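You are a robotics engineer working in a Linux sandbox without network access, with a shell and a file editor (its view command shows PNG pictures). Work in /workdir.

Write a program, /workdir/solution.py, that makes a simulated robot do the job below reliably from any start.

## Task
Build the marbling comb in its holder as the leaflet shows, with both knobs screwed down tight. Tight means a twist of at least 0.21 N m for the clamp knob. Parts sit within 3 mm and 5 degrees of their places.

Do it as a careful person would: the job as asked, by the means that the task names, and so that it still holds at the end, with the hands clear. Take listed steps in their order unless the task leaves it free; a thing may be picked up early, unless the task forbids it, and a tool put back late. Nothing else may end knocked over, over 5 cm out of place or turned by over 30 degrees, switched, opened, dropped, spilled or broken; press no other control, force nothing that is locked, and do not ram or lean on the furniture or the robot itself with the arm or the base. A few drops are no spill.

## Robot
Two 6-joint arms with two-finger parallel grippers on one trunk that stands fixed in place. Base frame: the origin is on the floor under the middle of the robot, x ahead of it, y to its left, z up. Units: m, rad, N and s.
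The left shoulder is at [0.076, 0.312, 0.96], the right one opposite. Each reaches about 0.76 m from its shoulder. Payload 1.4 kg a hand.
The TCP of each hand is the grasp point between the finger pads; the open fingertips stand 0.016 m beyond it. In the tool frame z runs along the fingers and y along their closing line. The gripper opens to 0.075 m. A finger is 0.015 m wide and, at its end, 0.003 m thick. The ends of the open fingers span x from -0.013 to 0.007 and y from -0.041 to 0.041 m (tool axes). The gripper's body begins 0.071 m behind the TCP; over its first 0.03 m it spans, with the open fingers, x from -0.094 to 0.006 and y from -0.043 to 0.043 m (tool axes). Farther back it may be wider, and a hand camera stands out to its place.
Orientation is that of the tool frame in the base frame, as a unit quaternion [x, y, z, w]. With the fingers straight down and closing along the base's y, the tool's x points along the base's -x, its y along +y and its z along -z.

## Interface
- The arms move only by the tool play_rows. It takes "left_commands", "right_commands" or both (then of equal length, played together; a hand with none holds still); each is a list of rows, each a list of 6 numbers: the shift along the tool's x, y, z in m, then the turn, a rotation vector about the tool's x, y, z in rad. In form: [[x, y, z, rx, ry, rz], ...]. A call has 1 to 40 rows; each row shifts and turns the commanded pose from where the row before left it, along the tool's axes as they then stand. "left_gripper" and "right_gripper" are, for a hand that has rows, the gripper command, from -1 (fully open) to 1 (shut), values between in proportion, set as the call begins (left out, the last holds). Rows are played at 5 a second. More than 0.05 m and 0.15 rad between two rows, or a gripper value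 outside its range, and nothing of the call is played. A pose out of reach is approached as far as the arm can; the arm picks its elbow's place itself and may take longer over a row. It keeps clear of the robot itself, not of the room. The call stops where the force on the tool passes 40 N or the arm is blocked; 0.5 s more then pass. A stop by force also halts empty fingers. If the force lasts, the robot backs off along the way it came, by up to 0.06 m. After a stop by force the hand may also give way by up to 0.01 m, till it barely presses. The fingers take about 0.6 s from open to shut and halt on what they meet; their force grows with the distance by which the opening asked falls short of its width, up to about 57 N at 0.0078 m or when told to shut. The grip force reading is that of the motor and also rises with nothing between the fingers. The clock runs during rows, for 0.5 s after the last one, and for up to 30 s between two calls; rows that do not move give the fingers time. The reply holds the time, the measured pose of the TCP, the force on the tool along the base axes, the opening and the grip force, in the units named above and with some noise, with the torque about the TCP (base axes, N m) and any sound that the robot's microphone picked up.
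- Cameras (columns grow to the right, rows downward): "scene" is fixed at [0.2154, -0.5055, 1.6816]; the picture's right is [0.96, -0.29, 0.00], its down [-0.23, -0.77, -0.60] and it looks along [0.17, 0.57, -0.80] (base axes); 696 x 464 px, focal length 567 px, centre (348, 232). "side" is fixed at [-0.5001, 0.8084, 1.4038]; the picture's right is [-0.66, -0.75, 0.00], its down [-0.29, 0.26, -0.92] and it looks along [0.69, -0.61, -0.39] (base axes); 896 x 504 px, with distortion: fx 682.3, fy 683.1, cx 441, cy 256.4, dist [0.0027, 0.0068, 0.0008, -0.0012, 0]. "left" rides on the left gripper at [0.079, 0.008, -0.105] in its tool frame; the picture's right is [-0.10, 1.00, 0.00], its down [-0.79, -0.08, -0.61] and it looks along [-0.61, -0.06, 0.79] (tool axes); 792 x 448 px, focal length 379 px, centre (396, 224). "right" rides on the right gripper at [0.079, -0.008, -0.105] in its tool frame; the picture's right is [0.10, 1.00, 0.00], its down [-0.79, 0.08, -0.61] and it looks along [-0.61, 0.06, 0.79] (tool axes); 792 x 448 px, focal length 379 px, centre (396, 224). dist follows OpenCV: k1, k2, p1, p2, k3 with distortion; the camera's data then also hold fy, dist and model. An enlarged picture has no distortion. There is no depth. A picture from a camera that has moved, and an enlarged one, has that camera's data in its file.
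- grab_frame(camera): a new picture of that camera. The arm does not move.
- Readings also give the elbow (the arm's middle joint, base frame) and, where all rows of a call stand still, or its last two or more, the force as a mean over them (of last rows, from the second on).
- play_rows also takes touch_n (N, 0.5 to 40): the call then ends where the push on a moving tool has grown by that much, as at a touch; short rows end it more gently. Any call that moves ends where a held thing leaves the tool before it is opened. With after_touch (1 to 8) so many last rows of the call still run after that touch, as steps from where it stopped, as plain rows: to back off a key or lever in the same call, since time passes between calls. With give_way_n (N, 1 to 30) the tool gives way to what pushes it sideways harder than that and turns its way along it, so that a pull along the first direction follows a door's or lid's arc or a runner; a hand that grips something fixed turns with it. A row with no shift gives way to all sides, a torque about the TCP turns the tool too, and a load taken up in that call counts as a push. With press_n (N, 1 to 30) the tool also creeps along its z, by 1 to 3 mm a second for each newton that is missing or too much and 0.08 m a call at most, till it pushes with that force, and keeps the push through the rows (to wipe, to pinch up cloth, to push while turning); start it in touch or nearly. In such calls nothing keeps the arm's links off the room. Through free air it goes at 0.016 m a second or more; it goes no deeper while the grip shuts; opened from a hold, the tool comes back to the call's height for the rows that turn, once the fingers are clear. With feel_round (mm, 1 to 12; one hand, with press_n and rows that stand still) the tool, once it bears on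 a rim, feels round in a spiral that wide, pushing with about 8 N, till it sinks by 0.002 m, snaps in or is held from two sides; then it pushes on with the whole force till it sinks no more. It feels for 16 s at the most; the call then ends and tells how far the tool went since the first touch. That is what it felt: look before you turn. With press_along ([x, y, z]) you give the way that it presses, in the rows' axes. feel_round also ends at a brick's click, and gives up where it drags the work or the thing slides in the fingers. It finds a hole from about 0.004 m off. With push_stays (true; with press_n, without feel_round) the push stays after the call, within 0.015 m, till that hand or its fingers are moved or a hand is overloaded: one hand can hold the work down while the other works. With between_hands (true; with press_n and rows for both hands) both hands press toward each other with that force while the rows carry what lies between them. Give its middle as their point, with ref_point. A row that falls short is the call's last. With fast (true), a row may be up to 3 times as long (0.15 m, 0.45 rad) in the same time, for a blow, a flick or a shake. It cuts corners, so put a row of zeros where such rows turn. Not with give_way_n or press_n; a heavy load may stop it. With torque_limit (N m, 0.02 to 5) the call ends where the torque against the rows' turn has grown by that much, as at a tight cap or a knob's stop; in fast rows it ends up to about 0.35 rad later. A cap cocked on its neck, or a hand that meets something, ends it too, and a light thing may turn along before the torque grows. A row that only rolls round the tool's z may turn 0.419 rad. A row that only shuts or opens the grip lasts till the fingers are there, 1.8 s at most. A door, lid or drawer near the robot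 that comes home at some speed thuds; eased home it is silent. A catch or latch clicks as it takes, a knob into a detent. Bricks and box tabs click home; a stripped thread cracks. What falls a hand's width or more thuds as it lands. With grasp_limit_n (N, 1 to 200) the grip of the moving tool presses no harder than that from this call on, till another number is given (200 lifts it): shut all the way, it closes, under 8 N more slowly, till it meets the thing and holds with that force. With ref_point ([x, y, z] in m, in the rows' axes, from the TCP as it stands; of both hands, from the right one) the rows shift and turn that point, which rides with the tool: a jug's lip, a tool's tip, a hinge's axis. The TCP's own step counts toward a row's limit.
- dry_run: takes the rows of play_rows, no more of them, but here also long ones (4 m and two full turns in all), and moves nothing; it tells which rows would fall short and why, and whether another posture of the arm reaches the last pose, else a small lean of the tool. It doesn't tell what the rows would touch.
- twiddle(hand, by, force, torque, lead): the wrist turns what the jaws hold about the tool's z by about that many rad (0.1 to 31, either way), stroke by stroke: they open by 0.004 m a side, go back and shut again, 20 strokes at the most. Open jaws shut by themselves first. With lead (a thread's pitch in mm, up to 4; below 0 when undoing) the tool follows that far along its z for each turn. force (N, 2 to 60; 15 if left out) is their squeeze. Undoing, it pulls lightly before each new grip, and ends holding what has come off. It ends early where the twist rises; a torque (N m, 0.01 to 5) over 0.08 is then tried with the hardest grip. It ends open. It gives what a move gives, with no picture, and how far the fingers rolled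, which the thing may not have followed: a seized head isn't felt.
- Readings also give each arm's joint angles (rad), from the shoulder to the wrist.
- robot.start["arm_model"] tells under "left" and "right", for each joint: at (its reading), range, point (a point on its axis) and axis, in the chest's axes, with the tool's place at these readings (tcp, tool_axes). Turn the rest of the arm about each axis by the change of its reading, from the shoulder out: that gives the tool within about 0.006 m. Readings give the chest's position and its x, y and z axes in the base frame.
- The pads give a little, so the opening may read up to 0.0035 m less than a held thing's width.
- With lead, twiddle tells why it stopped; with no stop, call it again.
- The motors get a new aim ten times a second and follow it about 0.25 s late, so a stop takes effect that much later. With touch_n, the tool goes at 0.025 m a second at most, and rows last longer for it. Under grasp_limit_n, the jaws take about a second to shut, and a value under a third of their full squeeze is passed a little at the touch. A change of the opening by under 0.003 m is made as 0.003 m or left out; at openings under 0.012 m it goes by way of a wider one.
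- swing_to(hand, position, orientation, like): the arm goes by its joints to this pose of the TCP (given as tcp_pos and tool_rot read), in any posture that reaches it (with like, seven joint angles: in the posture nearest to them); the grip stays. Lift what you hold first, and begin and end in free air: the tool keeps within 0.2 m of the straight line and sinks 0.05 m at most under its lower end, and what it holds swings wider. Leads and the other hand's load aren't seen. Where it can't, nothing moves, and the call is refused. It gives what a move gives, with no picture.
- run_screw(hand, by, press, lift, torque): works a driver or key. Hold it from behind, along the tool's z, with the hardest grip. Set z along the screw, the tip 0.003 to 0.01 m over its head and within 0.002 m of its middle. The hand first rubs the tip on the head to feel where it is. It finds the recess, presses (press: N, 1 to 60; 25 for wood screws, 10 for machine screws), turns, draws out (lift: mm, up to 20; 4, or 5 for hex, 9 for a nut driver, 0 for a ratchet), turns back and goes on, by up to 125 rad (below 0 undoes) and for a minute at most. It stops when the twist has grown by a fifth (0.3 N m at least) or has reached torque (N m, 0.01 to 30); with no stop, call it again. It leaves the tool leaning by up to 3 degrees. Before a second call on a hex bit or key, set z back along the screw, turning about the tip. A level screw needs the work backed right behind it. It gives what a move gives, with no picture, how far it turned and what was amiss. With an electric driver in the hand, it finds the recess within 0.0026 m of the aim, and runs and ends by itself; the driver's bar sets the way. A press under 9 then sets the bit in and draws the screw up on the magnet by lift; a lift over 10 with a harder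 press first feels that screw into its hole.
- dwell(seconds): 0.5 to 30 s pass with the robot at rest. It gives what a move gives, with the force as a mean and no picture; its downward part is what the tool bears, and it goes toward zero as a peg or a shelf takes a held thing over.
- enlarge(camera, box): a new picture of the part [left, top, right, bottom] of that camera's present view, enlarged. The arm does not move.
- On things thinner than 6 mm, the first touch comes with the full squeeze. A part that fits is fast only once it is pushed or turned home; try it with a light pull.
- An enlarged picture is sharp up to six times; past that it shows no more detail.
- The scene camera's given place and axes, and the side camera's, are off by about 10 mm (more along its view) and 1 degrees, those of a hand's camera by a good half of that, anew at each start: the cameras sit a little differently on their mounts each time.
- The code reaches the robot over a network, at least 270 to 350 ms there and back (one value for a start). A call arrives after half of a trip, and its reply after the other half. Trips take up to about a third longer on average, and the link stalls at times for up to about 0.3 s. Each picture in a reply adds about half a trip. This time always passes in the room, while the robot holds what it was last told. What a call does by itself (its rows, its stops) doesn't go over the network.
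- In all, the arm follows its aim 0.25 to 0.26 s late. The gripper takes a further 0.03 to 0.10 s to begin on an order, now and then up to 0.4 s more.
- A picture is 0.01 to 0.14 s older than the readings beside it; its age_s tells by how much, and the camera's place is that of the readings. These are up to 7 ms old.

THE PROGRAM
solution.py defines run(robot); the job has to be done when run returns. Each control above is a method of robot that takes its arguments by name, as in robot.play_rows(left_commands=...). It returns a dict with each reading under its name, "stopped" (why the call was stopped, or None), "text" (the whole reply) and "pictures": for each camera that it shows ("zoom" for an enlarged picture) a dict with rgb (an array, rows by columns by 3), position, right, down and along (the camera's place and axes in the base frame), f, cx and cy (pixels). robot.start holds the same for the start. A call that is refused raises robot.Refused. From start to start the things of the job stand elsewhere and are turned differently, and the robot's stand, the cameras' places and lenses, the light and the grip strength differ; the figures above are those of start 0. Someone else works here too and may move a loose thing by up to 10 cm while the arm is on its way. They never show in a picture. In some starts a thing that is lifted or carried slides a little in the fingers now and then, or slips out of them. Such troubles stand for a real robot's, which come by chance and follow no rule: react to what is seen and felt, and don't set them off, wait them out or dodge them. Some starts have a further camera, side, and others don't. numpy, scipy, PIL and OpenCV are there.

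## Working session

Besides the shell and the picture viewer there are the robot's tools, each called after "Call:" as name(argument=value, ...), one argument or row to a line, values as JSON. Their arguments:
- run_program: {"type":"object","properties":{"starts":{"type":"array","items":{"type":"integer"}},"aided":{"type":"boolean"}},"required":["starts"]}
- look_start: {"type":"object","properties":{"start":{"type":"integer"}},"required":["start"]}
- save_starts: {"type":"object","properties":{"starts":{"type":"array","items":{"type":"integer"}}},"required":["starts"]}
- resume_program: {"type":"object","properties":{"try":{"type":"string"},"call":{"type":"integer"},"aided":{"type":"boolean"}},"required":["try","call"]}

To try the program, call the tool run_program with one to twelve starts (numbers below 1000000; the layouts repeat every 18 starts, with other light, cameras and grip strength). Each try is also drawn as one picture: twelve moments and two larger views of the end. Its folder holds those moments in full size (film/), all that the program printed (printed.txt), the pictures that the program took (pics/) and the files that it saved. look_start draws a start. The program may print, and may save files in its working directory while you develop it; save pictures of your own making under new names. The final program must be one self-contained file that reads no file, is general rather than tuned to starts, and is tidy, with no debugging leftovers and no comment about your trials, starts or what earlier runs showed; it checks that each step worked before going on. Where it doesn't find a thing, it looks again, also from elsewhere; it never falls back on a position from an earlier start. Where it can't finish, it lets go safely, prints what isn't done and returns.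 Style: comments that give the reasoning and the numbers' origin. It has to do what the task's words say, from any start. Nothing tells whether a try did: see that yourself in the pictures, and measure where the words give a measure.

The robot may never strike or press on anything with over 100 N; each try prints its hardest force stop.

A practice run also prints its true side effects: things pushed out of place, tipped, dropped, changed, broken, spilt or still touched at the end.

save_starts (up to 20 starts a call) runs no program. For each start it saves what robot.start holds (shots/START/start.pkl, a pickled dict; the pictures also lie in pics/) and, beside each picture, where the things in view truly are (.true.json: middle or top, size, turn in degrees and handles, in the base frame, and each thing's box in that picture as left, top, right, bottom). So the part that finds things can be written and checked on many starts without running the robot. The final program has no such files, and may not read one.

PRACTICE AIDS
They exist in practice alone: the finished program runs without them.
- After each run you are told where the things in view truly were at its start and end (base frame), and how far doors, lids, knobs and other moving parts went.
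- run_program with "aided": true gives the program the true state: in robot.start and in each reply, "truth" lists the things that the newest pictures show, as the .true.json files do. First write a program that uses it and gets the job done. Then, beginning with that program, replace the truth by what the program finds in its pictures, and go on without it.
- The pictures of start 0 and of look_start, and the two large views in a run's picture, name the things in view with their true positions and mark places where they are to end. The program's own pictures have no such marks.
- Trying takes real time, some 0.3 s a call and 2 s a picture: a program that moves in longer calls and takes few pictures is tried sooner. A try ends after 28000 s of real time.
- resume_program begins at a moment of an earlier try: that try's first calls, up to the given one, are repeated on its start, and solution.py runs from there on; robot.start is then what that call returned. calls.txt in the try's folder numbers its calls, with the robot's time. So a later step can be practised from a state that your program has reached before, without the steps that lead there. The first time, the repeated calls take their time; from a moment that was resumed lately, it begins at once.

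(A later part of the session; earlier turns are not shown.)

Call:
run_program(
  starts=[72,74,76,77,78,80,81,83,85,86,88,89],
)

```text
start 72: the program ran to its end; ended at 1753 s after 789 calls; force stops 0; side effects: none; picture: runs/023_start72/film.png
truly, at the start (base frame, m): thin pin middle [0.361, 0.327, 0.774], turned 105.0 degrees; thick pin middle [0.371, 0.288, 0.774], turned 105.0 degrees; thin pin middle [0.399, 0.337, 0.774], turned 105.0 degrees; guide peg middle [0.594, 0.235, 0.751], turned 132.0 degrees; thick pin middle [0.439, 0.348, 0.774], turned 105.0 degrees; thin pin middle [0.448, 0.309, 0.774], turned 105.0 degrees; thick pin middle [0.477, 0.358, 0.774], turned 105.0 degrees; thin pin middle [0.487, 0.319, 0.774], turned 105.0 degrees; thick pin middle [0.479, -0.228, 0.774], turned 96.0 degrees; thin pin middle [0.484, -0.267, 0.774], turned 96.0 degrees; guide peg middle [0.37, -0.21, 0.746], turned -20.0 degrees; thick pin middle [0.523, -0.265, 0.774], turned 96.0 degrees; thin pin middle [0.559, -0.219, 0.774], turned 96.0 degrees; thick pin middle [0.563, -0.261, 0.774], turned 96.0 degrees; thin pin middle [0.6, -0.217, 0.774], turned 96.0 degrees; cork strip middle [0.464, -0.007, 0.754], turned -98.0 degrees
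truly, at the end (base frame, m): thin pin middle [0.563, 0.097, 0.792], turned 75.0 degrees; thick pin middle [0.587, 0.08, 0.792], turned -75.0 degrees; thin pin middle [0.562, 0.131, 0.792], turned 127.0 degrees; guide peg middle [0.576, 0.183, 0.801], turned -139.0 degrees; thick pin middle [0.588, 0.114, 0.792], turned 105.0 degrees; thin pin middle [0.563, 0.064, 0.792], turned 110.0 degrees; thick pin middle [0.588, 0.046, 0.792], turned 84.0 degrees; thin pin middle [0.563, 0.03, 0.792], turned 76.0 degrees; thick pin middle [0.588, 0.013, 0.792], turned 138.0 degrees; thin pin middle [0.563, -0.004, 0.792], turned 108.0 degrees; guide peg middle [0.575, -0.124, 0.801], turned 75.0 degrees; thick pin middle [0.587, -0.056, 0.792], turned 106.0 degrees; thin pin middle [0.563, -0.073, 0.792], turned 106.0 degrees; thick pin middle [0.588, -0.021, 0.792], turned -116.0 degrees; thin pin middle [0.563, -0.039, 0.792], turned 105.0 degrees; cork strip middle [0.575, 0.029, 0.827], turned -90.0 degrees
Trouble: the left camera has no view of its work.
Trouble: a cork strip does not seem to sit in its place.
Trouble: the right hand stopped on its way: stopped in row 16 (left hand): the arm was blocked (arm near the other arm); the commanded pose is now the measured one.
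Trouble: a clamp bar does not seem to sit in its place.
Trouble: a clamp bar is not where it was.
Trouble: a clamp bar is not where it was.
Trouble: a clamp bar is not where it was.
Trouble: a clamp bar is not where it was.
GIVEN UP 16
Not fitted: clamp bar, knob, knob

start 74: the program ran to its end; ended at 1961 s after 842 calls; force stops 0; side effects: none; picture: runs/023_start74/film.png
truly, at the start (base frame, m): thin pin middle [0.481, 0.295, 0.774], turned 67.0 degrees; thick pin middle [0.466, 0.258, 0.774], turned 67.0 degrees; thin pin middle [0.518, 0.28, 0.774], turned 67.0 degrees; guide peg middle [0.503, -0.067, 0.746], turned 113.0 degrees; thick pin middle [0.557, 0.264, 0.774], turned 67.0 degrees; thin pin middle [0.54, 0.227, 0.774], turned 67.0 degrees; thick pin middle [0.592, 0.249, 0.774], turned 67.0 degrees; thin pin middle [0.577, 0.212, 0.774], turned 67.0 degrees; thick pin middle [0.485, -0.317, 0.774], turned 100.0 degrees; thin pin middle [0.493, -0.355, 0.774], turned 100.0 degrees; guide peg middle [0.714, -0.304, 0.746], turned -160.0 degrees; thick pin middle [0.532, -0.35, 0.774], turned 100.0 degrees; thin pin middle [0.565, -0.302, 0.774], turned 100.0 degrees; thick pin middle [0.571, -0.343, 0.774], turned 100.0 degrees; thin pin middle [0.605, -0.296, 0.774], turned 100.0 degrees; cork strip middle [0.438, -0.031, 0.754], turned -85.0 degrees
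truly, at the end (base frame, m): thin pin middle [0.562, 0.033, 0.792], turned 45.0 degrees; thick pin middle [0.586, 0.016, 0.792], turned 40.0 degrees; thin pin middle [0.562, -0.001, 0.792], turned 51.0 degrees; guide peg middle [0.574, 0.084, 0.801], turned 147.0 degrees; thick pin middle [0.586, -0.018, 0.792], turned 44.0 degrees; thin pin middle [0.562, -0.069, 0.792], turned 45.0 degrees; thick pin middle [0.586, -0.051, 0.792], turned 46.0 degrees; thin pin middle [0.561, -0.035, 0.792], turned 48.0 degrees; thick pin middle [0.587, -0.086, 0.792], turned 134.0 degrees; thin pin middle [0.562, -0.103, 0.792], turned 136.0 degrees; guide peg middle [0.574, -0.221, 0.801], turned -150.0 degrees; thick pin middle [0.587, -0.12, 0.792], turned 106.0 degrees; thin pin middle [0.562, -0.171, 0.792], turned 118.0 degrees; thick pin middle [0.586, -0.154, 0.792], turned 105.0 degrees; thin pin middle [0.562, -0.137, 0.792], turned 113.0 degrees; cork strip middle [0.574, -0.068, 0.825], turned -90.0 degrees
Trouble: a guide peg has slipped out of the fingers.
The comb is built and both knobs are tight.

start 76: the program ran to its end; ended at 2002 s after 910 calls; force stops 0; side effects: none; picture: runs/023_start76/film.png
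truly, at the start (base frame, m): thin pin middle [0.501, 0.266, 0.774], turned 96.0 degrees; thick pin middle [0.505, 0.227, 0.774], turned 96.0 degrees; thin pin middle [0.54, 0.271, 0.774], turned 96.0 degrees; guide peg middle [0.335, 0.051, 0.746], turned 38.0 degrees; thick pin middle [0.581, 0.276, 0.774], turned 96.0 degrees; thin pin middle [0.584, 0.235, 0.774], turned 96.0 degrees; thick pin middle [0.62, 0.279, 0.774], turned 96.0 degrees; thin pin middle [0.624, 0.239, 0.774], turned 96.0 degrees; thick pin middle [0.403, -0.316, 0.774], turned 97.0 degrees; thin pin middle [0.41, -0.355, 0.774], turned 97.0 degrees; guide peg middle [0.353, -0.226, 0.746], turned 105.0 degrees; thick pin middle [0.449, -0.351, 0.774], turned 97.0 degrees; thin pin middle [0.484, -0.305, 0.774], turned 97.0 degrees; thick pin middle [0.489, -0.346, 0.774], turned 97.0 degrees; thin pin middle [0.524, -0.3, 0.774], turned 97.0 degrees; cork strip middle [0.485, -0.042, 0.754], turned -91.0 degrees
truly, at the end (base frame, m): thin pin middle [0.561, 0.033, 0.792], turned 82.0 degrees; thick pin middle [0.587, -0.052, 0.792], turned 76.0 degrees; thin pin middle [0.562, -0.069, 0.792], turned 69.0 degrees; guide peg middle [0.574, 0.084, 0.801], turned 74.0 degrees; thick pin middle [0.586, 0.016, 0.792], turned 74.0 degrees; thin pin middle [0.562, -0.035, 0.792], turned 75.0 degrees; thick pin middle [0.586, -0.018, 0.792], turned 77.0 degrees; thin pin middle [0.561, -0.001, 0.792], turned 67.0 degrees; thick pin middle [0.586, -0.086, 0.792], turned -174.0 degrees; thin pin middle [0.562, -0.103, 0.792], turned -174.0 degrees; guide peg middle [0.574, -0.222, 0.801], turned 77.0 degrees; thick pin middle [0.587, -0.12, 0.792], turned 137.0 degrees; thin pin middle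 [0.561, -0.136, 0.792], turned 120.0 degrees; thick pin middle [0.587, -0.154, 0.792], turned 150.0 degrees; thin pin middle [0.561, -0.17, 0.792], turned 108.0 degrees; cork strip middle [0.574, -0.069, 0.825], turned -90.0 degrees
Trouble: the left fingers missed a cork strip.
Trouble: the hands find no place to meet.
Trouble: a cork strip does not seem to sit in its place.
Trouble: a cork strip does not go home.
Trouble: a clamp bar does not seem to sit in its place.
The comb is built and both knobs are tight.

start 77: the program ran to its end; ended at 2099 s after 953 calls; force stops 0; side effects: none; picture: runs/023_start77/film.png
truly, at the start (base frame, m): thin pin middle [0.395, 0.298, 0.774], turned 52.0 degrees; thick pin middle [0.37, 0.267, 0.774], turned 52.0 degrees; thin pin middle [0.427, 0.274, 0.774], turned 52.0 degrees; guide peg middle [0.512, 0.092, 0.746], turned -116.0 degrees; thick pin middle [0.46, 0.249, 0.774], turned 52.0 degrees; thin pin middle [0.434, 0.218, 0.774], turned 52.0 degrees; thick pin middle [0.49, 0.225, 0.774], turned 52.0 degrees; thin pin middle [0.465, 0.193, 0.774], turned 52.0 degrees; thick pin middle [0.371, -0.232, 0.774], turned 89.0 degrees; thin pin middle [0.372, -0.271, 0.774], turned 89.0 degrees; guide peg middle [0.607, -0.255, 0.746], turned -50.0 degrees; thick pin middle [0.411, -0.274, 0.774], turned 89.0 degrees; thin pin middle [0.452, -0.232, 0.774], turned 89.0 degrees; thick pin middle [0.451, -0.274, 0.774], turned 89.0 degrees; thin pin middle [0.493, -0.234, 0.774], turned 89.0 degrees; cork strip middle [0.437, -0.013, 0.754], turned -90.0 degrees
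truly, at the end (base frame, m): thin pin middle [0.563, 0.049, 0.792], turned 21.0 degrees; thick pin middle [0.587, -0.002, 0.792], turned 12.0 degrees; thin pin middle [0.563, 0.083, 0.792], turned 17.0 degrees; guide peg middle [0.576, 0.134, 0.801], turned 13.0 degrees; thick pin middle [0.588, 0.066, 0.792], turned 44.0 degrees; thin pin middle [0.563, 0.015, 0.792], turned 33.0 degrees; thick pin middle [0.588, 0.032, 0.792], turned 75.0 degrees; thin pin middle [0.563, -0.019, 0.792], turned 34.0 degrees; thick pin middle [0.587, -0.07, 0.792], turned 106.0 degrees; thin pin middle [0.563, -0.087, 0.792], turned 110.0 degrees; guide peg middle [0.575, -0.172, 0.801], turned 164.0 degrees; thick pin middle [0.587, -0.104, 0.792], turned 104.0 degrees; thin pin middle [0.563, -0.053, 0.792], turned 109.0 degrees; thick pin middle [0.587, -0.036, 0.792], turned 136.0 degrees; thin pin middle [0.563, -0.121, 0.792], turned 100.0 degrees; cork strip middle [0.576, -0.019, 0.825], turned -90.0 degrees
Trouble: a clamp bar does not seem to sit in its place.
Trouble: a clamp bar does not go home.
Trouble: a clamp bar does not go home.
Trouble: a clamp bar does not go home.
The comb is built and both knobs are tight.

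start 78: the program ran to its end; ended at 2586 s after 1110 calls; force stops 0; side effects: none; picture: runs/023_start78/film.png
truly, at the start (base frame, m): thin pin middle [0.435, 0.274, 0.774], turned 90.0 degrees; thick pin middle [0.435, 0.234, 0.774], turned 90.0 degrees; thin pin middle [0.475, 0.274, 0.774], turned 90.0 degrees; guide peg middle [0.555, -0.065, 0.746], turned 122.0 degrees; thick pin middle [0.516, 0.275, 0.774], turned 90.0 degrees; thin pin middle [0.515, 0.234, 0.774], turned 90.0 degrees; thick pin middle [0.555, 0.274, 0.774], turned 90.0 degrees; thin pin middle [0.555, 0.234, 0.774], turned 90.0 degrees; thick pin middle [0.434, -0.275, 0.774], turned 90.0 degrees; thin pin middle [0.435, -0.314, 0.774], turned 90.0 degrees; guide peg middle [0.677, -0.329, 0.746], turned 32.0 degrees; thick pin middle [0.475, -0.316, 0.774], turned 90.0 degrees; thin pin middle [0.516, -0.274, 0.774], turned 90.0 degrees; thick pin middle [0.515, -0.316, 0.774], turned 90.0 degrees; thin pin middle [0.556, -0.275, 0.774], turned 90.0 degrees; cork strip middle [0.508, -0.02, 0.754], turned -90.0 degrees
truly, at the end (base frame, m): thin pin middle [0.612, 0.084, 0.792], turned 121.0 degrees; thick pin middle [0.636, -0.001, 0.792], turned 73.0 degrees; thin pin middle [0.612, 0.05, 0.792], turned 44.0 degrees; guide peg middle [0.624, 0.134, 0.801], turned 131.0 degrees; thick pin middle [0.636, 0.066, 0.792], turned 72.0 degrees; thin pin middle [0.612, -0.019, 0.792], turned 74.0 degrees; thick pin middle [0.636, 0.032, 0.792], turned 60.0 degrees; thin pin middle [0.612, 0.015, 0.792], turned 75.0 degrees; thick pin middle [0.637, -0.035, 0.792], turned 104.0 degrees; thin pin middle [0.612, -0.053, 0.792], turned 74.0 degrees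; guide peg middle [0.624, -0.171, 0.801], turned -45.0 degrees; thick pin middle [0.637, -0.069, 0.792], turned 133.0 degrees; thin pin middle [0.612, -0.12, 0.792], turned 99.0 degrees; thick pin middle [0.637, -0.103, 0.792], turned 103.0 degrees; thin pin middle [0.612, -0.087, 0.792], turned 116.0 degrees; cork strip middle [0.625, -0.018, 0.825], turned -90.0 degrees
Trouble: something is in the way of the right hand.
Trouble: a cork strip does not seem to sit in its place.
Trouble: a clamp bar does not seem to sit in its place.
Trouble: the right hand stopped on its way: fell short.
The comb is built and both knobs are tight.

start 80: the program ran to its end; ended at 2098 s after 988 calls; force stops 0; side effects: none; picture: runs/023_start80/film.png
truly, at the start (base frame, m): thin pin middle [0.402, 0.379, 0.774], turned 95.0 degrees; thick pin middle [0.406, 0.34, 0.774], turned 95.0 degrees; thin pin middle [0.442, 0.383, 0.774], turned 95.0 degrees; guide peg middle [0.577, 0.457, 0.746], turned -91.0 degrees; thick pin middle [0.483, 0.387, 0.774], turned 95.0 degrees; thin pin middle [0.485, 0.346, 0.774], turned 95.0 degrees; thick pin middle [0.522, 0.39, 0.774], turned 95.0 degrees; thin pin middle [0.525, 0.35, 0.774], turned 95.0 degrees; thick pin middle [0.368, -0.181, 0.774], turned 108.0 degrees; thin pin middle [0.381, -0.218, 0.774], turned 108.0 degrees; guide peg middle [0.652, -0.064, 0.746], turned 117.0 degrees; thick pin middle [0.419, -0.208, 0.774], turned 108.0 degrees; thin pin middle [0.445, -0.156, 0.774], turned 108.0 degrees; thick pin middle [0.457, -0.196, 0.774], turned 108.0 degrees; thin pin middle [0.484, -0.145, 0.774], turned 108.0 degrees; cork strip middle [0.473, 0.06, 0.754], turned -84.0 degrees
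truly, at the end (base frame, m): thin pin middle [0.562, 0.183, 0.792], turned 19.0 degrees; thick pin middle [0.587, 0.166, 0.792], turned 43.0 degrees; thin pin middle [0.562, 0.149, 0.792], turned 72.0 degrees; guide peg middle [0.575, 0.234, 0.801], turned 105.0 degrees; thick pin middle [0.587, 0.098, 0.792], turned 106.0 degrees; thin pin middle [0.562, 0.082, 0.792], turned 63.0 degrees; thick pin middle [0.586, 0.132, 0.792], turned 75.0 degrees; thin pin middle [0.562, 0.115, 0.792], turned 57.0 degrees; thick pin middle [0.587, 0.064, 0.792], turned 132.0 degrees; thin pin middle [0.562, 0.047, 0.792], turned 150.0 degrees; guide peg middle [0.574, -0.071, 0.801], turned 74.0 degrees; thick pin middle [0.587, -0.003, 0.792], turned 134.0 degrees; thin pin middle [0.562, 0.014, 0.792], turned 131.0 degrees; thick pin middle [0.587, 0.03, 0.792], turned 128.0 degrees; thin pin middle [0.561, -0.02, 0.792], turned 117.0 degrees; cork strip middle [0.574, 0.081, 0.825], turned -90.0 degrees
Trouble: a knob is not in the hand as it should be.
The comb is built and both knobs are tight.

start 81: the program ran to its end; ended at 2524 s after 1166 calls; force stops 0; side effects: none; picture: runs/023_start81/film.png
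truly, at the start (base frame, m): thin pin middle [0.441, 0.342, 0.774], turned 120.0 degrees; thick pin middle [0.461, 0.308, 0.774], turned 120.0 degrees; thin pin middle [0.476, 0.362, 0.774], turned 120.0 degrees; guide peg middle [0.748, 0.389, 0.746], turned 40.0 degrees; thick pin middle [0.511, 0.384, 0.774], turned 120.0 degrees; thin pin middle [0.53, 0.348, 0.774], turned 120.0 degrees; thick pin middle [0.545, 0.403, 0.774], turned 120.0 degrees; thin pin middle [0.565, 0.368, 0.774], turned 120.0 degrees; thick pin middle [0.448, -0.148, 0.774], turned 88.0 degrees; thin pin middle [0.448, -0.187, 0.774], turned 88.0 degrees; guide peg middle [0.359, 0.03, 0.746], turned -106.0 degrees; thick pin middle [0.487, -0.19, 0.774], turned 88.0 degrees; thin pin middle [0.529, -0.15, 0.774], turned 88.0 degrees; thick pin middle [0.527, -0.191, 0.774], turned 88.0 degrees; thin pin middle [0.57, -0.152, 0.774], turned 88.0 degrees; cork strip middle [0.499, 0.056, 0.754], turned -91.0 degrees
truly, at the end (base frame, m): thin pin middle [0.613, 0.183, 0.792], turned 135.0 degrees; thick pin middle [0.637, 0.166, 0.792], turned 105.0 degrees; thin pin middle [0.613, 0.149, 0.792], turned 84.0 degrees; guide peg middle [0.625, 0.234, 0.801], turned -79.0 degrees; thick pin middle [0.637, 0.132, 0.792], turned -167.0 degrees; thin pin middle [0.612, 0.081, 0.792], turned 95.0 degrees; thick pin middle [0.637, 0.098, 0.792], turned 74.0 degrees; thin pin middle [0.612, 0.115, 0.792], turned 105.0 degrees; thick pin middle [0.637, 0.029, 0.792], turned 105.0 degrees; thin pin middle [0.612, 0.013, 0.792], turned 103.0 degrees; guide peg middle [0.625, -0.072, 0.801], turned 109.0 degrees; thick pin middle [0.637, 0.064, 0.792], turned 75.0 degrees; thin pin middle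 [0.612, -0.021, 0.792], turned 102.0 degrees; thick pin middle [0.636, -0.004, 0.792], turned 111.0 degrees; thin pin middle [0.612, 0.047, 0.792], turned 97.0 degrees; cork strip middle [0.625, 0.081, 0.825], turned -90.0 degrees
Trouble: a knob has been moved.
The comb is built and both knobs are tight.

start 83: the program ran to its end; ended at 2266 s after 944 calls; force stops 0; side effects: none; picture: runs/023_start83/film.png
truly, at the start (base frame, m): thin pin middle [0.416, 0.231, 0.774], turned 67.0 degrees; thick pin middle [0.401, 0.195, 0.774], turned 67.0 degrees; thin pin middle [0.453, 0.216, 0.774], turned 67.0 degrees; guide peg middle [0.305, 0.142, 0.746], turned 47.0 degrees; thick pin middle [0.492, 0.2, 0.774], turned 67.0 degrees; thin pin middle [0.475, 0.163, 0.774], turned 67.0 degrees; thick pin middle [0.527, 0.185, 0.774], turned 67.0 degrees; thin pin middle [0.511, 0.148, 0.774], turned 67.0 degrees; thick pin middle [0.449, -0.314, 0.774], turned 99.0 degrees; thin pin middle [0.456, -0.353, 0.774], turned 99.0 degrees; guide peg middle [0.629, -0.381, 0.746], turned -54.0 degrees; thick pin middle [0.495, -0.349, 0.774], turned 99.0 degrees; thin pin middle [0.529, -0.301, 0.774], turned 99.0 degrees; thick pin middle [0.535, -0.343, 0.774], turned 99.0 degrees; thin pin middle [0.569, -0.296, 0.774], turned 99.0 degrees; cork strip middle [0.464, -0.066, 0.754], turned -97.0 degrees
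truly, at the end (base frame, m): thin pin middle [0.561, -0.035, 0.792], turned 40.0 degrees; thick pin middle [0.586, -0.052, 0.792], turned 41.0 degrees; thin pin middle [0.561, 0.033, 0.792], turned 53.0 degrees; guide peg middle [0.574, 0.084, 0.801], turned 45.0 degrees; thick pin middle [0.587, 0.016, 0.792], turned 86.0 degrees; thin pin middle [0.561, -0.068, 0.792], turned 47.0 degrees; thick pin middle [0.587, -0.018, 0.792], turned 51.0 degrees; thin pin middle [0.561, 0.0, 0.792], turned 55.0 degrees; thick pin middle [0.586, -0.086, 0.792], turned 28.0 degrees; thin pin middle [0.562, -0.103, 0.792], turned 121.0 degrees; guide peg middle [0.574, -0.221, 0.801], turned 73.0 degrees; thick pin middle [0.586, -0.12, 0.792], turned 114.0 degrees; thin pin middle [0.561, -0.17, 0.792], turned 122.0 degrees; thick pin middle [0.586, -0.153, 0.792], turned 97.0 degrees; thin pin middle [0.561, -0.136, 0.792], turned 121.0 degrees; cork strip middle [0.574, -0.069, 0.825], turned -90.0 degrees
Trouble: a cork strip does not seem to sit in its place.
Trouble: a clamp bar does not seem to sit in its place.
The comb is built and both knobs are tight.

start 85: the program ran to its end; ended at 2135 s after 973 calls; force stops 0; side effects: none; picture: runs/023_start85/film.png
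truly, at the start (base frame, m): thin pin middle [0.441, 0.207, 0.774], turned 78.0 degrees; thick pin middle [0.432, 0.168, 0.774], turned 78.0 degrees; thin pin middle [0.48, 0.199, 0.774], turned 78.0 degrees; guide peg middle [0.697, 0.24, 0.746], turned -93.0 degrees; thick pin middle [0.52, 0.191, 0.774], turned 78.0 degrees; thin pin middle [0.51, 0.151, 0.774], turned 78.0 degrees; thick pin middle [0.558, 0.182, 0.774], turned 78.0 degrees; thin pin middle [0.549, 0.143, 0.774], turned 78.0 degrees; thick pin middle [0.471, -0.299, 0.774], turned 72.0 degrees; thin pin middle [0.46, -0.337, 0.774], turned 72.0 degrees; guide peg middle [0.379, -0.39, 0.746], turned -172.0 degrees; thick pin middle [0.496, -0.351, 0.774], turned 72.0 degrees; thin pin middle [0.548, -0.324, 0.774], turned 72.0 degrees; thick pin middle [0.534, -0.364, 0.774], turned 72.0 degrees; thin pin middle [0.586, -0.338, 0.774], turned 72.0 degrees; cork strip middle [0.521, -0.082, 0.754], turned -96.0 degrees
truly, at the end (base frame, m): thin pin middle [0.612, -0.069, 0.792], turned 47.0 degrees; thick pin middle [0.636, -0.052, 0.792], turned 46.0 degrees; thin pin middle [0.611, 0.033, 0.792], turned 53.0 degrees; thin pin middle [0.611, -0.035, 0.792], turned 63.0 degrees; thin pin middle [0.612, -0.001, 0.792], turned 72.0 degrees; thick pin middle [0.636, -0.086, 0.792], turned 76.0 degrees; guide peg middle [0.624, -0.222, 0.801], turned 84.0 degrees; cork strip middle [0.625, -0.068, 0.825], turned -90.0 degrees; comb handle middle [0.625, -0.068, 0.847], turned -90.0 degrees; clamp knob middle [0.624, 0.059, 0.848], turned -141.0 degrees; clamp knob middle [0.624, -0.197, 0.848], turned 9.0 degrees; paint rag middle [0.021, 0.655, 0.911], its own corners [[-0.138, 0.499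, 0.912], [0.165, 0.497, 0.912], [0.173, 0.801, 0.911], [-0.129, 0.803, 0.911]], 100% lying open; pin block middle [0.523, -0.339, 0.753], turned -110.0 degrees; pin block middle [0.494, 0.173, 0.753], turned -103.0 degrees
The comb is built and both knobs are tight.

start 86: the program ran to its end; ended at 3279 s after 1387 calls; force stops 0; side effects: none; picture: runs/023_start86/film.png
truly, at the start (base frame, m): thin pin middle [0.435, 0.224, 0.774], turned 90.0 degrees; thick pin middle [0.435, 0.184, 0.774], turned 90.0 degrees; thin pin middle [0.475, 0.224, 0.774], turned 90.0 degrees; guide peg middle [0.612, 0.162, 0.746], turned -151.0 degrees; thick pin middle [0.516, 0.225, 0.774], turned 90.0 degrees; thin pin middle [0.515, 0.184, 0.774], turned 90.0 degrees; thick pin middle [0.555, 0.224, 0.774], turned 90.0 degrees; thin pin middle [0.555, 0.184, 0.774], turned 90.0 degrees; thick pin middle [0.434, -0.325, 0.774], turned 90.0 degrees; thin pin middle [0.436, -0.364, 0.774], turned 90.0 degrees; guide peg middle [0.712, -0.12, 0.746], turned -32.0 degrees; thick pin middle [0.475, -0.366, 0.774], turned 90.0 degrees; thin pin middle [0.516, -0.324, 0.774], turned 90.0 degrees; thick pin middle [0.515, -0.366, 0.774], turned 90.0 degrees; thin pin middle [0.556, -0.325, 0.774], turned 90.0 degrees; cork strip middle [0.508, -0.07, 0.754], turned -90.0 degrees
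truly, at the end (base frame, m): thin pin middle [0.612, -0.069, 0.792], turned 68.0 degrees; thick pin middle [0.637, -0.051, 0.792], turned 40.0 degrees; thin pin middle [0.612, 0.033, 0.792], turned 77.0 degrees; guide peg middle [0.624, -0.221, 0.801], turned -149.0 degrees; thick pin middle [0.636, -0.018, 0.792], turned 74.0 degrees; thin pin middle [0.612, -0.001, 0.792], turned 72.0 degrees; thick pin middle [0.636, 0.016, 0.792], turned 77.0 degrees; thin pin middle [0.612, -0.035, 0.792], turned 76.0 degrees; thick pin middle [0.636, -0.086, 0.792], turned 169.0 degrees; thin pin middle [0.612, -0.103, 0.792], turned 153.0 degrees; guide peg middle [0.729, -0.081, 0.746], turned 148.0 degrees; thick pin middle [0.636, -0.119, 0.792], turned 101.0 degrees; thin pin middle [0.611, -0.17, 0.792], turned 112.0 degrees; thick pin middle [0.636, -0.153, 0.792], turned 109.0 degrees; thin pin middle [0.612, -0.137, 0.792], turned 111.0 degrees; cork strip middle [0.625, -0.068, 0.825], turned -90.0 degrees
Trouble: a clamp bar is out of reach.
Trouble: a guide peg is not where it was.
Trouble: no guide peg is in sight.
Trouble: a clamp bar is out of reach.
Trouble: a guide peg is not where it was.
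Trouble: a clamp bar is out of reach.
Trouble: no guide peg is in sight.
Trouble: a clamp bar is out of reach.
GIVEN UP 14
Trouble: a knob is not where it was.
Trouble: a knob is not where it was.
Trouble: a knob is not where it was.
Trouble: a cork strip does not seem to sit in its place.
Trouble: a clamp bar does not seem to sit in its place.
The comb is built and both knobs are tight.

start 88: the program ran to its end; ended at 2618 s after 1157 calls; force stops 0; side effects: none; picture: runs/023_start88/film.png
truly, at the start (base frame, m): thin pin middle [0.491, 0.284, 0.774], turned 97.0 degrees; thick pin middle [0.496, 0.244, 0.774], turned 97.0 degrees; thin pin middle [0.53, 0.289, 0.774], turned 97.0 degrees; guide peg middle [0.373, 0.242, 0.746], turned -155.0 degrees; thick pin middle [0.571, 0.295, 0.774], turned 97.0 degrees; thin pin middle [0.575, 0.254, 0.774], turned 97.0 degrees; thick pin middle [0.61, 0.299, 0.774], turned 97.0 degrees; thin pin middle [0.615, 0.259, 0.774], turned 97.0 degrees; thick pin middle [0.473, -0.278, 0.774], turned 120.0 degrees; thin pin middle [0.494, -0.312, 0.774], turned 120.0 degrees; guide peg middle [0.561, -0.122, 0.746], turned 170.0 degrees; thick pin middle [0.529, -0.293, 0.774], turned 120.0 degrees; thin pin middle [0.543, -0.236, 0.774], turned 120.0 degrees; thick pin middle [0.563, -0.273, 0.774], turned 120.0 degrees; thin pin middle [0.578, -0.217, 0.774], turned 120.0 degrees; cork strip middle [0.508, 0.03, 0.754], turned -90.0 degrees
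truly, at the end (base frame, m): thin pin middle [0.611, 0.066, 0.792], turned 80.0 degrees; thick pin middle [0.636, 0.116, 0.792], turned 66.0 degrees; thin pin middle [0.612, 0.032, 0.792], turned 73.0 degrees; guide peg middle [0.624, 0.184, 0.801], turned 73.0 degrees; thick pin middle [0.636, 0.048, 0.792], turned 76.0 degrees; thin pin middle [0.612, 0.133, 0.792], turned 69.0 degrees; thick pin middle [0.637, 0.082, 0.792], turned 74.0 degrees; thin pin middle [0.612, 0.099, 0.792], turned 76.0 degrees; thick pin middle [0.636, 0.015, 0.792], turned -154.0 degrees; thin pin middle [0.612, -0.002, 0.792], turned 154.0 degrees; guide peg middle [0.624, -0.121, 0.801], turned 67.0 degrees; thick pin middle [0.636, -0.053, 0.792], turned -166.0 degrees; thin pin middle [0.612, -0.036, 0.792], turned 133.0 degrees; thick pin middle [0.636, -0.02, 0.792], turned 83.0 degrees; thin pin middle [0.611, -0.07, 0.792], turned 134.0 degrees; cork strip middle [0.625, 0.031, 0.825], turned -90.0 degrees
Trouble: a clamp bar does not go over its stud.
Trouble: a clamp bar does not seem to sit in its place.
The comb is built and both knobs are tight.

start 89: the program ran to its end; ended at 1626 s after 784 calls; force stops 0; side effects: none; picture: runs/023_start89/film.png
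truly, at the start (base frame, m): thin pin middle [0.464, 0.325, 0.774], turned 93.0 degrees; thick pin middle [0.466, 0.285, 0.774], turned 93.0 degrees; thin pin middle [0.504, 0.327, 0.774], turned 93.0 degrees; guide peg middle [0.398, 0.237, 0.746], turned -31.0 degrees; thick pin middle [0.545, 0.33, 0.774], turned 93.0 degrees; thin pin middle [0.546, 0.289, 0.774], turned 93.0 degrees; thick pin middle [0.584, 0.331, 0.774], turned 93.0 degrees; thin pin middle [0.586, 0.291, 0.774], turned 93.0 degrees; thick pin middle [0.403, -0.278, 0.774], turned 116.0 degrees; thin pin middle [0.421, -0.312, 0.774], turned 116.0 degrees; guide peg middle [0.595, -0.261, 0.746], turned 95.0 degrees; thick pin middle [0.458, -0.297, 0.774], turned 116.0 degrees; thin pin middle [0.476, -0.242, 0.774], turned 116.0 degrees; thick pin middle [0.494, -0.28, 0.774], turned 116.0 degrees; thin pin middle [0.513, -0.225, 0.774], turned 116.0 degrees; cork strip middle [0.508, -0.02, 0.754], turned -90.0 degrees
truly, at the end (base frame, m): thin pin middle [0.613, 0.083, 0.793], turned 45.0 degrees; thick pin middle [0.638, 0.066, 0.792], turned -1.0 degrees; thin pin middle [0.613, -0.019, 0.793], turned 49.0 degrees; guide peg middle [0.626, 0.134, 0.802], turned 104.0 degrees; thick pin middle [0.638, -0.002, 0.792], turned 55.0 degrees; thin pin middle [0.613, 0.015, 0.793], turned 76.0 degrees; thick pin middle [0.638, 0.032, 0.793], turned 70.0 degrees; thin pin middle [0.613, 0.049, 0.793], turned 70.0 degrees; thick pin middle [0.638, -0.036, 0.792], turned 146.0 degrees; thin pin middle [0.613, -0.053, 0.793], turned -177.0 degrees; guide peg middle [0.624, -0.172, 0.802], turned 105.0 degrees; thick pin middle [0.637, -0.07, 0.793], turned 180.0 degrees; thin pin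 middle [0.612, -0.087, 0.793], turned 126.0 degrees; thick pin middle [0.637, -0.104, 0.792], turned 143.0 degrees; thin pin middle [0.612, -0.121, 0.793], turned 127.0 degrees; cork strip middle [0.687, 0.0, 0.76], turned -87.0 degrees
Trouble: a cork strip does not seem to sit in its place.
Trouble: a cork strip is not where it was.
Trouble: a cork strip is not where it was.
Trouble: a cork strip is not where it was.
Trouble: a cork strip is not where it was.
Trouble: a cork strip is not where it was.
GIVEN UP 15
Not fitted: cork strip, clamp bar, knob, knob
```

```bash
cd /workdir; ls runs/023_start72 runs/023_start72/film; cat dev/ev.sh; sed -n 84,125p dev/sv.py
```

```text
runs/023_start72:
calls.txt
film
film.png
kept.pkl
log.txt
pics
printed.txt
solution.py
state_done0.pkl
state_done1.pkl
state_done10.pkl
state_done11.pkl
state_done12.pkl
state_done13.pkl
state_done14.pkl
state_done15.pkl
state_done2.pkl
state_done3.pkl
state_done4.pkl
state_done5.pkl
state_done6.pkl
state_done7.pkl
state_done8.pkl
state_done9.pkl
state_near.pkl
state_survey.pkl
views.pkl

runs/023_start72/film:
00_0s.png
01_51s.png
02_118s.png
03_186s.png
04_292s.png
05_405s.png
06_626s.png
07_825s.png
08_1025s.png
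09_1273s.png
10_1494s.png
11_1753s.png
#!/bin/bash
# ev.sh RUN START [from] [to]: events with the number of the last view
sed -n "/${3:-CHECKPOINT survey}/,/${4:-^END}/p" /workdir/runs/$1_start$2/log.txt | grep -E "^(STEP|TROUBLE|GIVEN|inspect|took|STROKE|raked|hover|view |ROOM|END|PLAN|seated|strip|${X:-zzz})" | grep -v "took knob 31" | sed -E 's/persist:[0-9]+\///' | tr -s ' ' | cut -c1-${W:-125} | awk '/^view /{v=$2; next} {print v": "$0}'
def work(layout):
    """a Work with the things found (cached), and the survey's views"""
    b,V=bench(layout); b.__class__=globals().get('Builder',Handler); S={x.name:x for x in (THICK,THIN,PEG,KNOB,CORK,CLAMP,BLOCK,RACK,LEAFLET)}
    T=[Thing(S[n],Pose(p,R)) for n,p,R in pickle.load(open(f'/workdir/v/things{layout}.pkl','rb'))]
    b.loose,b.leaflet=T[:-1],T[-1]; return b,V
SHAPES={x.name:x for x in list(globals().values()) if isinstance(x,Shape)}
def sheet(run,picks=None,n=3,out='/workdir/v/k.png',scale=.8,over=True):
    """the kept views of a run with their fitted things drawn in"""
    if not run.startswith('/'): run=glob.glob(f'/workdir/runs/{run.replace("_","_start")}')[0]
    K=pickle.load(open(run+'/kept.pkl','rb')); L=replay(run); ims=[]
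    K=K if picks is None else K[picks] if isinstance(picks,slice) else [k for k in K if k[0] in picks]
    for i,ts in K:
        v=L[i]; T=[Thing(SHAPES[a],Pose(p,R)) for a,p,R in ts if a in SHAPES]
        im=dots(v,T if over else [],scale*792/v.size[0])[::-1,::-1].copy(); cv2.putText(im,str(i),(5,20),0,.7,(255,0,255),2); ims.append(im)
    montage(ims,n,out); return [k[0] for k in K]
def kept(run,i):
    run=glob.glob(f'/workdir/runs/{run.replace("_","_start")}')[0]; K=pickle.load(open(run+'/kept.pkl','rb'))
    return replay(run)[i],[Thing(SHAPES[a],Pose(p,R)) for j,ts in K if j==i for a,p,R in ts]
class _Rob:
    Refused=RuntimeError; calls=0
    def __init__(s): s.start=load_start(0)
    def dwell(s,**k): return dict(load_start(0))
def state(run,name):
    """the Builder at a checkpoint of a run (arms read as in start 0), and all its views"""
    r=glob.glob(f'/workdir/runs/{run.replace("_","_start")}')[0]; b=restore(Builder,_Rob(),pickle.load(open(f'{r}/state_{name}.pkl','rb')))
    for a in b.arms.values(): a.read=a.aim
    return b,replay(r)
```

View /workdir/runs/023_start72/film.png

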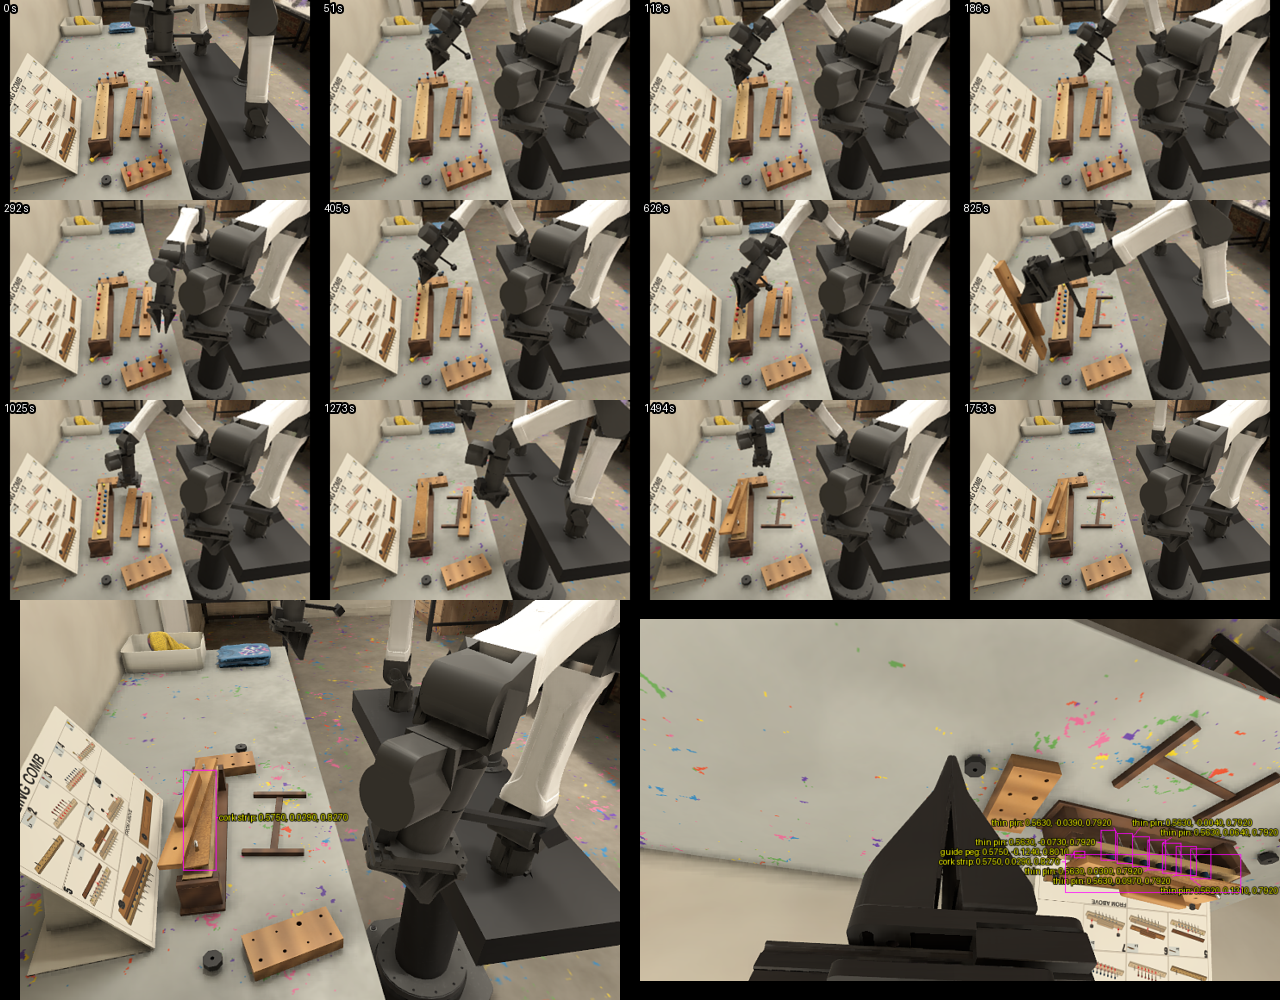

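```bash
cd /workdir; for s in 72 74 76 77 78 80 81 83 85 86 88 89; do echo "$s $(grep ^END runs/023_start$s/log.txt) views $(grep -c '^view ' runs/023_start$s/log.txt) $(stat -c %y runs/023_start$s/state_survey.pkl | cut -c12-19) $(stat -c %y runs/023_start$s/log.txt | cut -c12-19) $(grep ^STEP runs/023_start$s/log.txt | awk '{printf "%d ", $(NF-1)}')"; done; du -sh runs; df -h . | tail -1; head -5 runs/023_start72/calls.txt
```

```text
72 END ['clamp bar', 'knob', 'knob'] 1752.5 325 242 views 245 08:26:48 10:04:32 74 133 178 225 280 331 374 422 467 510 562 598 637 677 728 1002 1108 
74 END [] 1961.0 255 241 views 197 08:27:11 11:36:07 72 134 183 233 279 319 369 410 450 501 551 601 659 710 887 1013 1107 1202 1533 
76 END [] 2001.8 246 241 views 204 08:25:19 11:44:15 67 116 160 210 265 310 360 405 438 475 517 565 604 648 692 751 1143 1271 1607 
77 END [] 2099.2 240 241 views 195 08:27:08 11:55:32 70 147 198 252 291 338 394 449 516 549 596 629 670 720 802 883 975 1347 1682 
78 END [] 2585.5 391 241 views 229 08:26:53 12:38:22 74 141 201 343 386 445 498 548 599 646 701 736 781 834 1035 1127 1465 1607 2057 
80 END [] 2097.4 294 241 views 222 08:27:07 11:49:08 67 129 175 221 262 304 354 405 455 491 575 623 673 722 942 1025 1154 1256 1667 
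81 END [] 2524.1 319 242 views 255 08:26:45 13:17:32 71 138 188 227 276 318 352 416 488 557 614 664 700 746 799 997 1320 1452 2051 
83 END [] 2265.9 386 241 views 205 08:26:04 12:05:39 75 141 183 218 276 318 357 409 443 485 529 586 653 707 781 828 1348 1462 1820 
85 END [] 2134.4 300 242 views 206 08:25:16 12:08:32 67 130 160 206 252 318 353 405 443 478 523 612 652 696 745 826 1130 1220 1653 
86 END [] 3278.7 584 242 views 352 08:25:55 13:24:44 71 144 190 232 271 326 361 408 447 483 524 572 627 679 1224 1628 2210 2362 2771 
88 END [] 2617.7 367 241 views 272 08:26:45 13:28:39 70 159 204 251 307 347 380 428 479 514 567 605 662 702 792 833 1238 1723 2156 
89 END ['cork strip', 'clamp bar', 'knob', 'knob'] 1625.4 314 240 views 240 08:27:11 09:52:32 75 145 197 261 297 330 375 424 460 507 562 607 676 709 800 850 
3.3G	runs
/dev/vda        252G  4.9G   77G   7% /
1 2.4 s play_rows
2 5.3 s play_rows
3 5.7 s grab_frame
4 9.1 s play_rows
5 9.5 s grab_frame
```

```bash
cd /workdir; X="bar|in hand|on |off|viewpoint|meeting|face" W=150 dev/ev.sh 023 72 "CHECKPOINT near" | head -90
```

```text
: viewpoint right 2009 0.49
142: inspect cork strip 0.98 298 0.98 [ 0.5 1.4 1.4 0.3 -0.1 -0.1] at [-112.6 -36.7 14.8] 0.0
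142: PLAN cork strip right 0.67 [ -0. -140. 6.8] [ 127. -127. -0.] None
143: hover 0.89 123 [-0.9 -0.2 -1.3] [-0.6 -1.7 -1.8]
143: took cork strip 44.0 43.4
143: face [-6. -0. -2.] 0 1.0 0.96
143: meeting [ 0.4439 -0.1691 0.9179] -12 0.24
143: took cork strip 4.0 3.1
143: viewpoint right 1033 0.39
145: in hand 0.98 232 [ 5. 2.6 -2.1 -0.1 -0.1 -0.7]
145: bar 0.91 318 [ 0.9 0.5 -0.5] [ 0.4 -0.2 0.3] 0.93 304 [-0. -0. 0.]
147: in hand 0.97 241 [ 0.3 -0. -0. 0.1 0. -0.1]
147: off [[0.6, -0.2, 3.0], [0.4, -0.2, 2.6]]
149: in hand 0.9 225 [-0.1 -0.2 0.5 -0.3 -0.2 -0. ]
149: on 0 [[0.3, -0.1, 0.8], [0.1, -0.1, -5.0]] [-1.3 0.2 1.2]
151: in hand 0.86 214 [-0.1 -0.1 -0.6 0.3 0.1 -0.5]
151: in hand 0.87 216 [-0.1 -0.1 -0.6 0.3 0.1 -0.5]
151: in hand 0.86 214 [-0.1 -0.1 -0.6 0.3 0.1 -0.5]
151: in hand 0.87 216 [-0.1 -0.1 -0.6 0.3 0.1 -0.5]
151: on 1 [[-0.3, -0.4, -6.5], [1.2, -0.4, -7.5]] [-1.5 1. 0.7]
153: bar 0.8 132 [ 0.6 0.7 -0.3] [ 0.3 -0.1 0.1] 0.81 117 [-0.1 -0.1 0.2]
153: seated cork strip 0.86 204 0 [ 0.7 -0.8 16.2 0. 1.3 -0. ]
153: TROUBLE a cork strip does not seem to sit in its place lay:2245/confirm:2113
153: viewpoint left 1084 0.98
154: bar 0.95 265 [ 0.8 -0.8 1.9] [-0.1 -0.1 0.3] 0.96 248 [-0. 0. 0.]
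154: seated cork strip 1.0 274 0 [ 0. -0.3 -0.4 -0.1 0. -0.2]
154: STEP 16 clamp bar 1108.3 217
154: viewpoint right 1976 0.6
155: inspect clamp bar 0.84 315 0.95 [-1. 2.5 2.6 0.4 0.4 -0.3] at [-179.2 24.4 23.1] 0.0
155: PLAN clamp bar right 0.34 [ -0. -40. 19.3] [ 127. -127. -0.] None
156: hover 0.87 68 [-0.6 1.3 1.5] [ 1.5 -2.5 0.5]
157: hover 0.86 66 [-0.2 -0.3 0.3] [0.3 0.4 1.4]
157: took clamp bar 18.0 17.8
157: face [-2. 30. 8.] 0 1.0 0.39
157: meeting [ 0.4296 -0.2114 0.9091] -19 0.2
157: took clamp bar 40.0 39.6
157: viewpoint right 1018 0.28
157: TROUBLE the right hand stopped on its way: stopped in row 16 (left hand): the arm was blocked (arm near the other arm); the commanded pose is now the 
157: meeting [ 0.4354 -0.1981 0.913 ] 1 0.17
157: took clamp bar 18.0 17.8
157: viewpoint left 987 0.77
158: bar 0.95 320 [1.2 0.9 1. ] [-0.2 -0.1 0.2] 0.94 221 [-0.1 0.1 0.2]
158: seated clamp bar 0.43 141 0 [-1.3 0.9 0.2 5.1 1.6 -0.2]
170: strip clamp bar [np.float64(0.59), np.float64(0.38), np.float64(0.42), np.float64(0.39)]
170: viewpoint right 2101 0.59
171: inspect clamp bar 0.94 379 0.78 [-0.2 1.8 2.6 0.2 0.2 -0.3] at [-185.8 -27.6 23.9] 0.0
171: PLAN clamp bar right 0.34 [ -0. -40. 19.3] [ 127. -127. -0.] None
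172: hover 0.91 71 [-0.1 -0.5 0.2] [-0.8 0. -0.9]
172: took clamp bar 18.0 17.8
172: face [-2. 30. 8.] 0 1.0 0.39
172: meeting [ 0.4296 -0.183 0.9121] -1 0.17
172: took clamp bar 40.0 39.8
172: viewpoint right 1046 0.29
174: in hand 0.98 244 [ 6.6 -0.4 -1.7 -0.4 0.2 -0.7]
176: in hand 0.96 249 [ 0.3 0.5 0.1 -0.2 -0. 0. ]
176: off [[1.2, 0.6, 2.5], [0.2, 0.6, 2.5]]
178: in hand 0.97 254 [-0.2 -0. 0.2 0.1 -0.1 0.1]
178: off [[-0.4, 0.3, 2.2], [0.1, 0.3, 3.2]]
180: in hand 0.97 258 [ 0.4 0.6 1. 0.2 -0.1 0.1]
180: on 0 [[0.7, 0.1, -1.9], [0.5, 0.1, 1.5]] [-0.4 0.7 1.5]
182: in hand 0.96 258 [-0.1 0.2 -0.9 0.3 -0.2 -0.1]
182: on 1 [[-0.5, -1.4, -8.3], [1.4, -1.4, -5.6]] [-1. 0.3 0.6]
184: bar 0.66 124 [ 1.7 -0.9 0.8] [ 0.3 0.2 -0.1] 0.78 103 [-0.4 -0.1 0. ]
184: seated clamp bar 0.87 263 0 [-0.9 -0.3 12.2 -0.3 -0.6 -0.1]
184: TROUBLE a clamp bar does not seem to sit in its place lay:2245/confirm:2113
184: viewpoint left 1021 0.82
185: bar 0.95 20 [ 2.4 0.9 -0. ] [-0. 0. 0.1] 0.9 19 [ 0. -0. -0.]
185: seated clamp bar 0.53 177 0 [ 0.4 0.1 10.6 2.3 3.6 0.2]
197: strip clamp bar [np.float64(0.26), np.float64(0.28), np.float64(0.25), np.float64(0.26)]
197: viewpoint right 2159 0.29
198: inspect clamp bar 0.2 52 0.52 [-15.9 -2.5 3. 21.6 -1.8 -1.9] at [-136.1 -281.6 14.5] 0.0
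198: TROUBLE a clamp bar is not where it was lay:2233/fetch_strip:2223/fetch:1974/inspect:1665
198: viewpoint left 997 0.82
199: bar 0.86 172 [1.5 0.5 1.6] [-0.2 0.1 0.1] 0.94 145 [ 0. 0. -0.]
199: seated clamp bar 0.51 195 0 [ 0.4 -1. 9.7 3.3 4. -0.6]
209: strip clamp bar [np.float64(0.2), np.float64(0.24), np.float64(0.22), np.float64(0.23)]
209: viewpoint right 1564 0.33
210: inspect clamp bar 0.18 45 0.33 [ 0.9 1.8 15.5 -2.3 0. 1.9] at [ 50.6 -290. 26.3] 0.0
210: TROUBLE a clamp bar is not where it was lay:2233/fetch_strip:2223/fetch:1974/inspect:1665
210: viewpoint left 986 0.81
211: bar 0.85 226 [2.3 1. 1.5] [-0.2 0.1 0.2] 0.94 185 [ 0. 0. -0.]
211: seated clamp bar 0.53 191 0 [-0.4 0.1 7.3 2.2 2.4 -0.1]
221: strip clamp bar [np.float64(0.2), np.float64(0.18), np.float64(0.19), np.float64(0.18)]
221: viewpoint right 1997 0.43
222: inspect clamp bar 0.15 53 0.33 [ -2. -0.7 -13.7 -1.3 -1.4 0.9] at [-104.1 -327.1 11.6] 0.0
222: TROUBLE a clamp bar is not where it was lay:2233/fetch_strip:2223/fetch:1974/inspect:1665
222: viewpoint left 972 0.76
223: bar 0.9 217 [1.9 0.2 1.8] [-0.2 0.2 0.1] 0.96 179 [ 0. 0. -0.]
223: seated clamp bar 0.49 183 0 [ 0.1 -0.1 10. 3.5 4.1 -0.4]
233: strip clamp bar [np.float64(0.2), np.float64(0.21), np.float64(0.22), np.float64(0.22)]
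```

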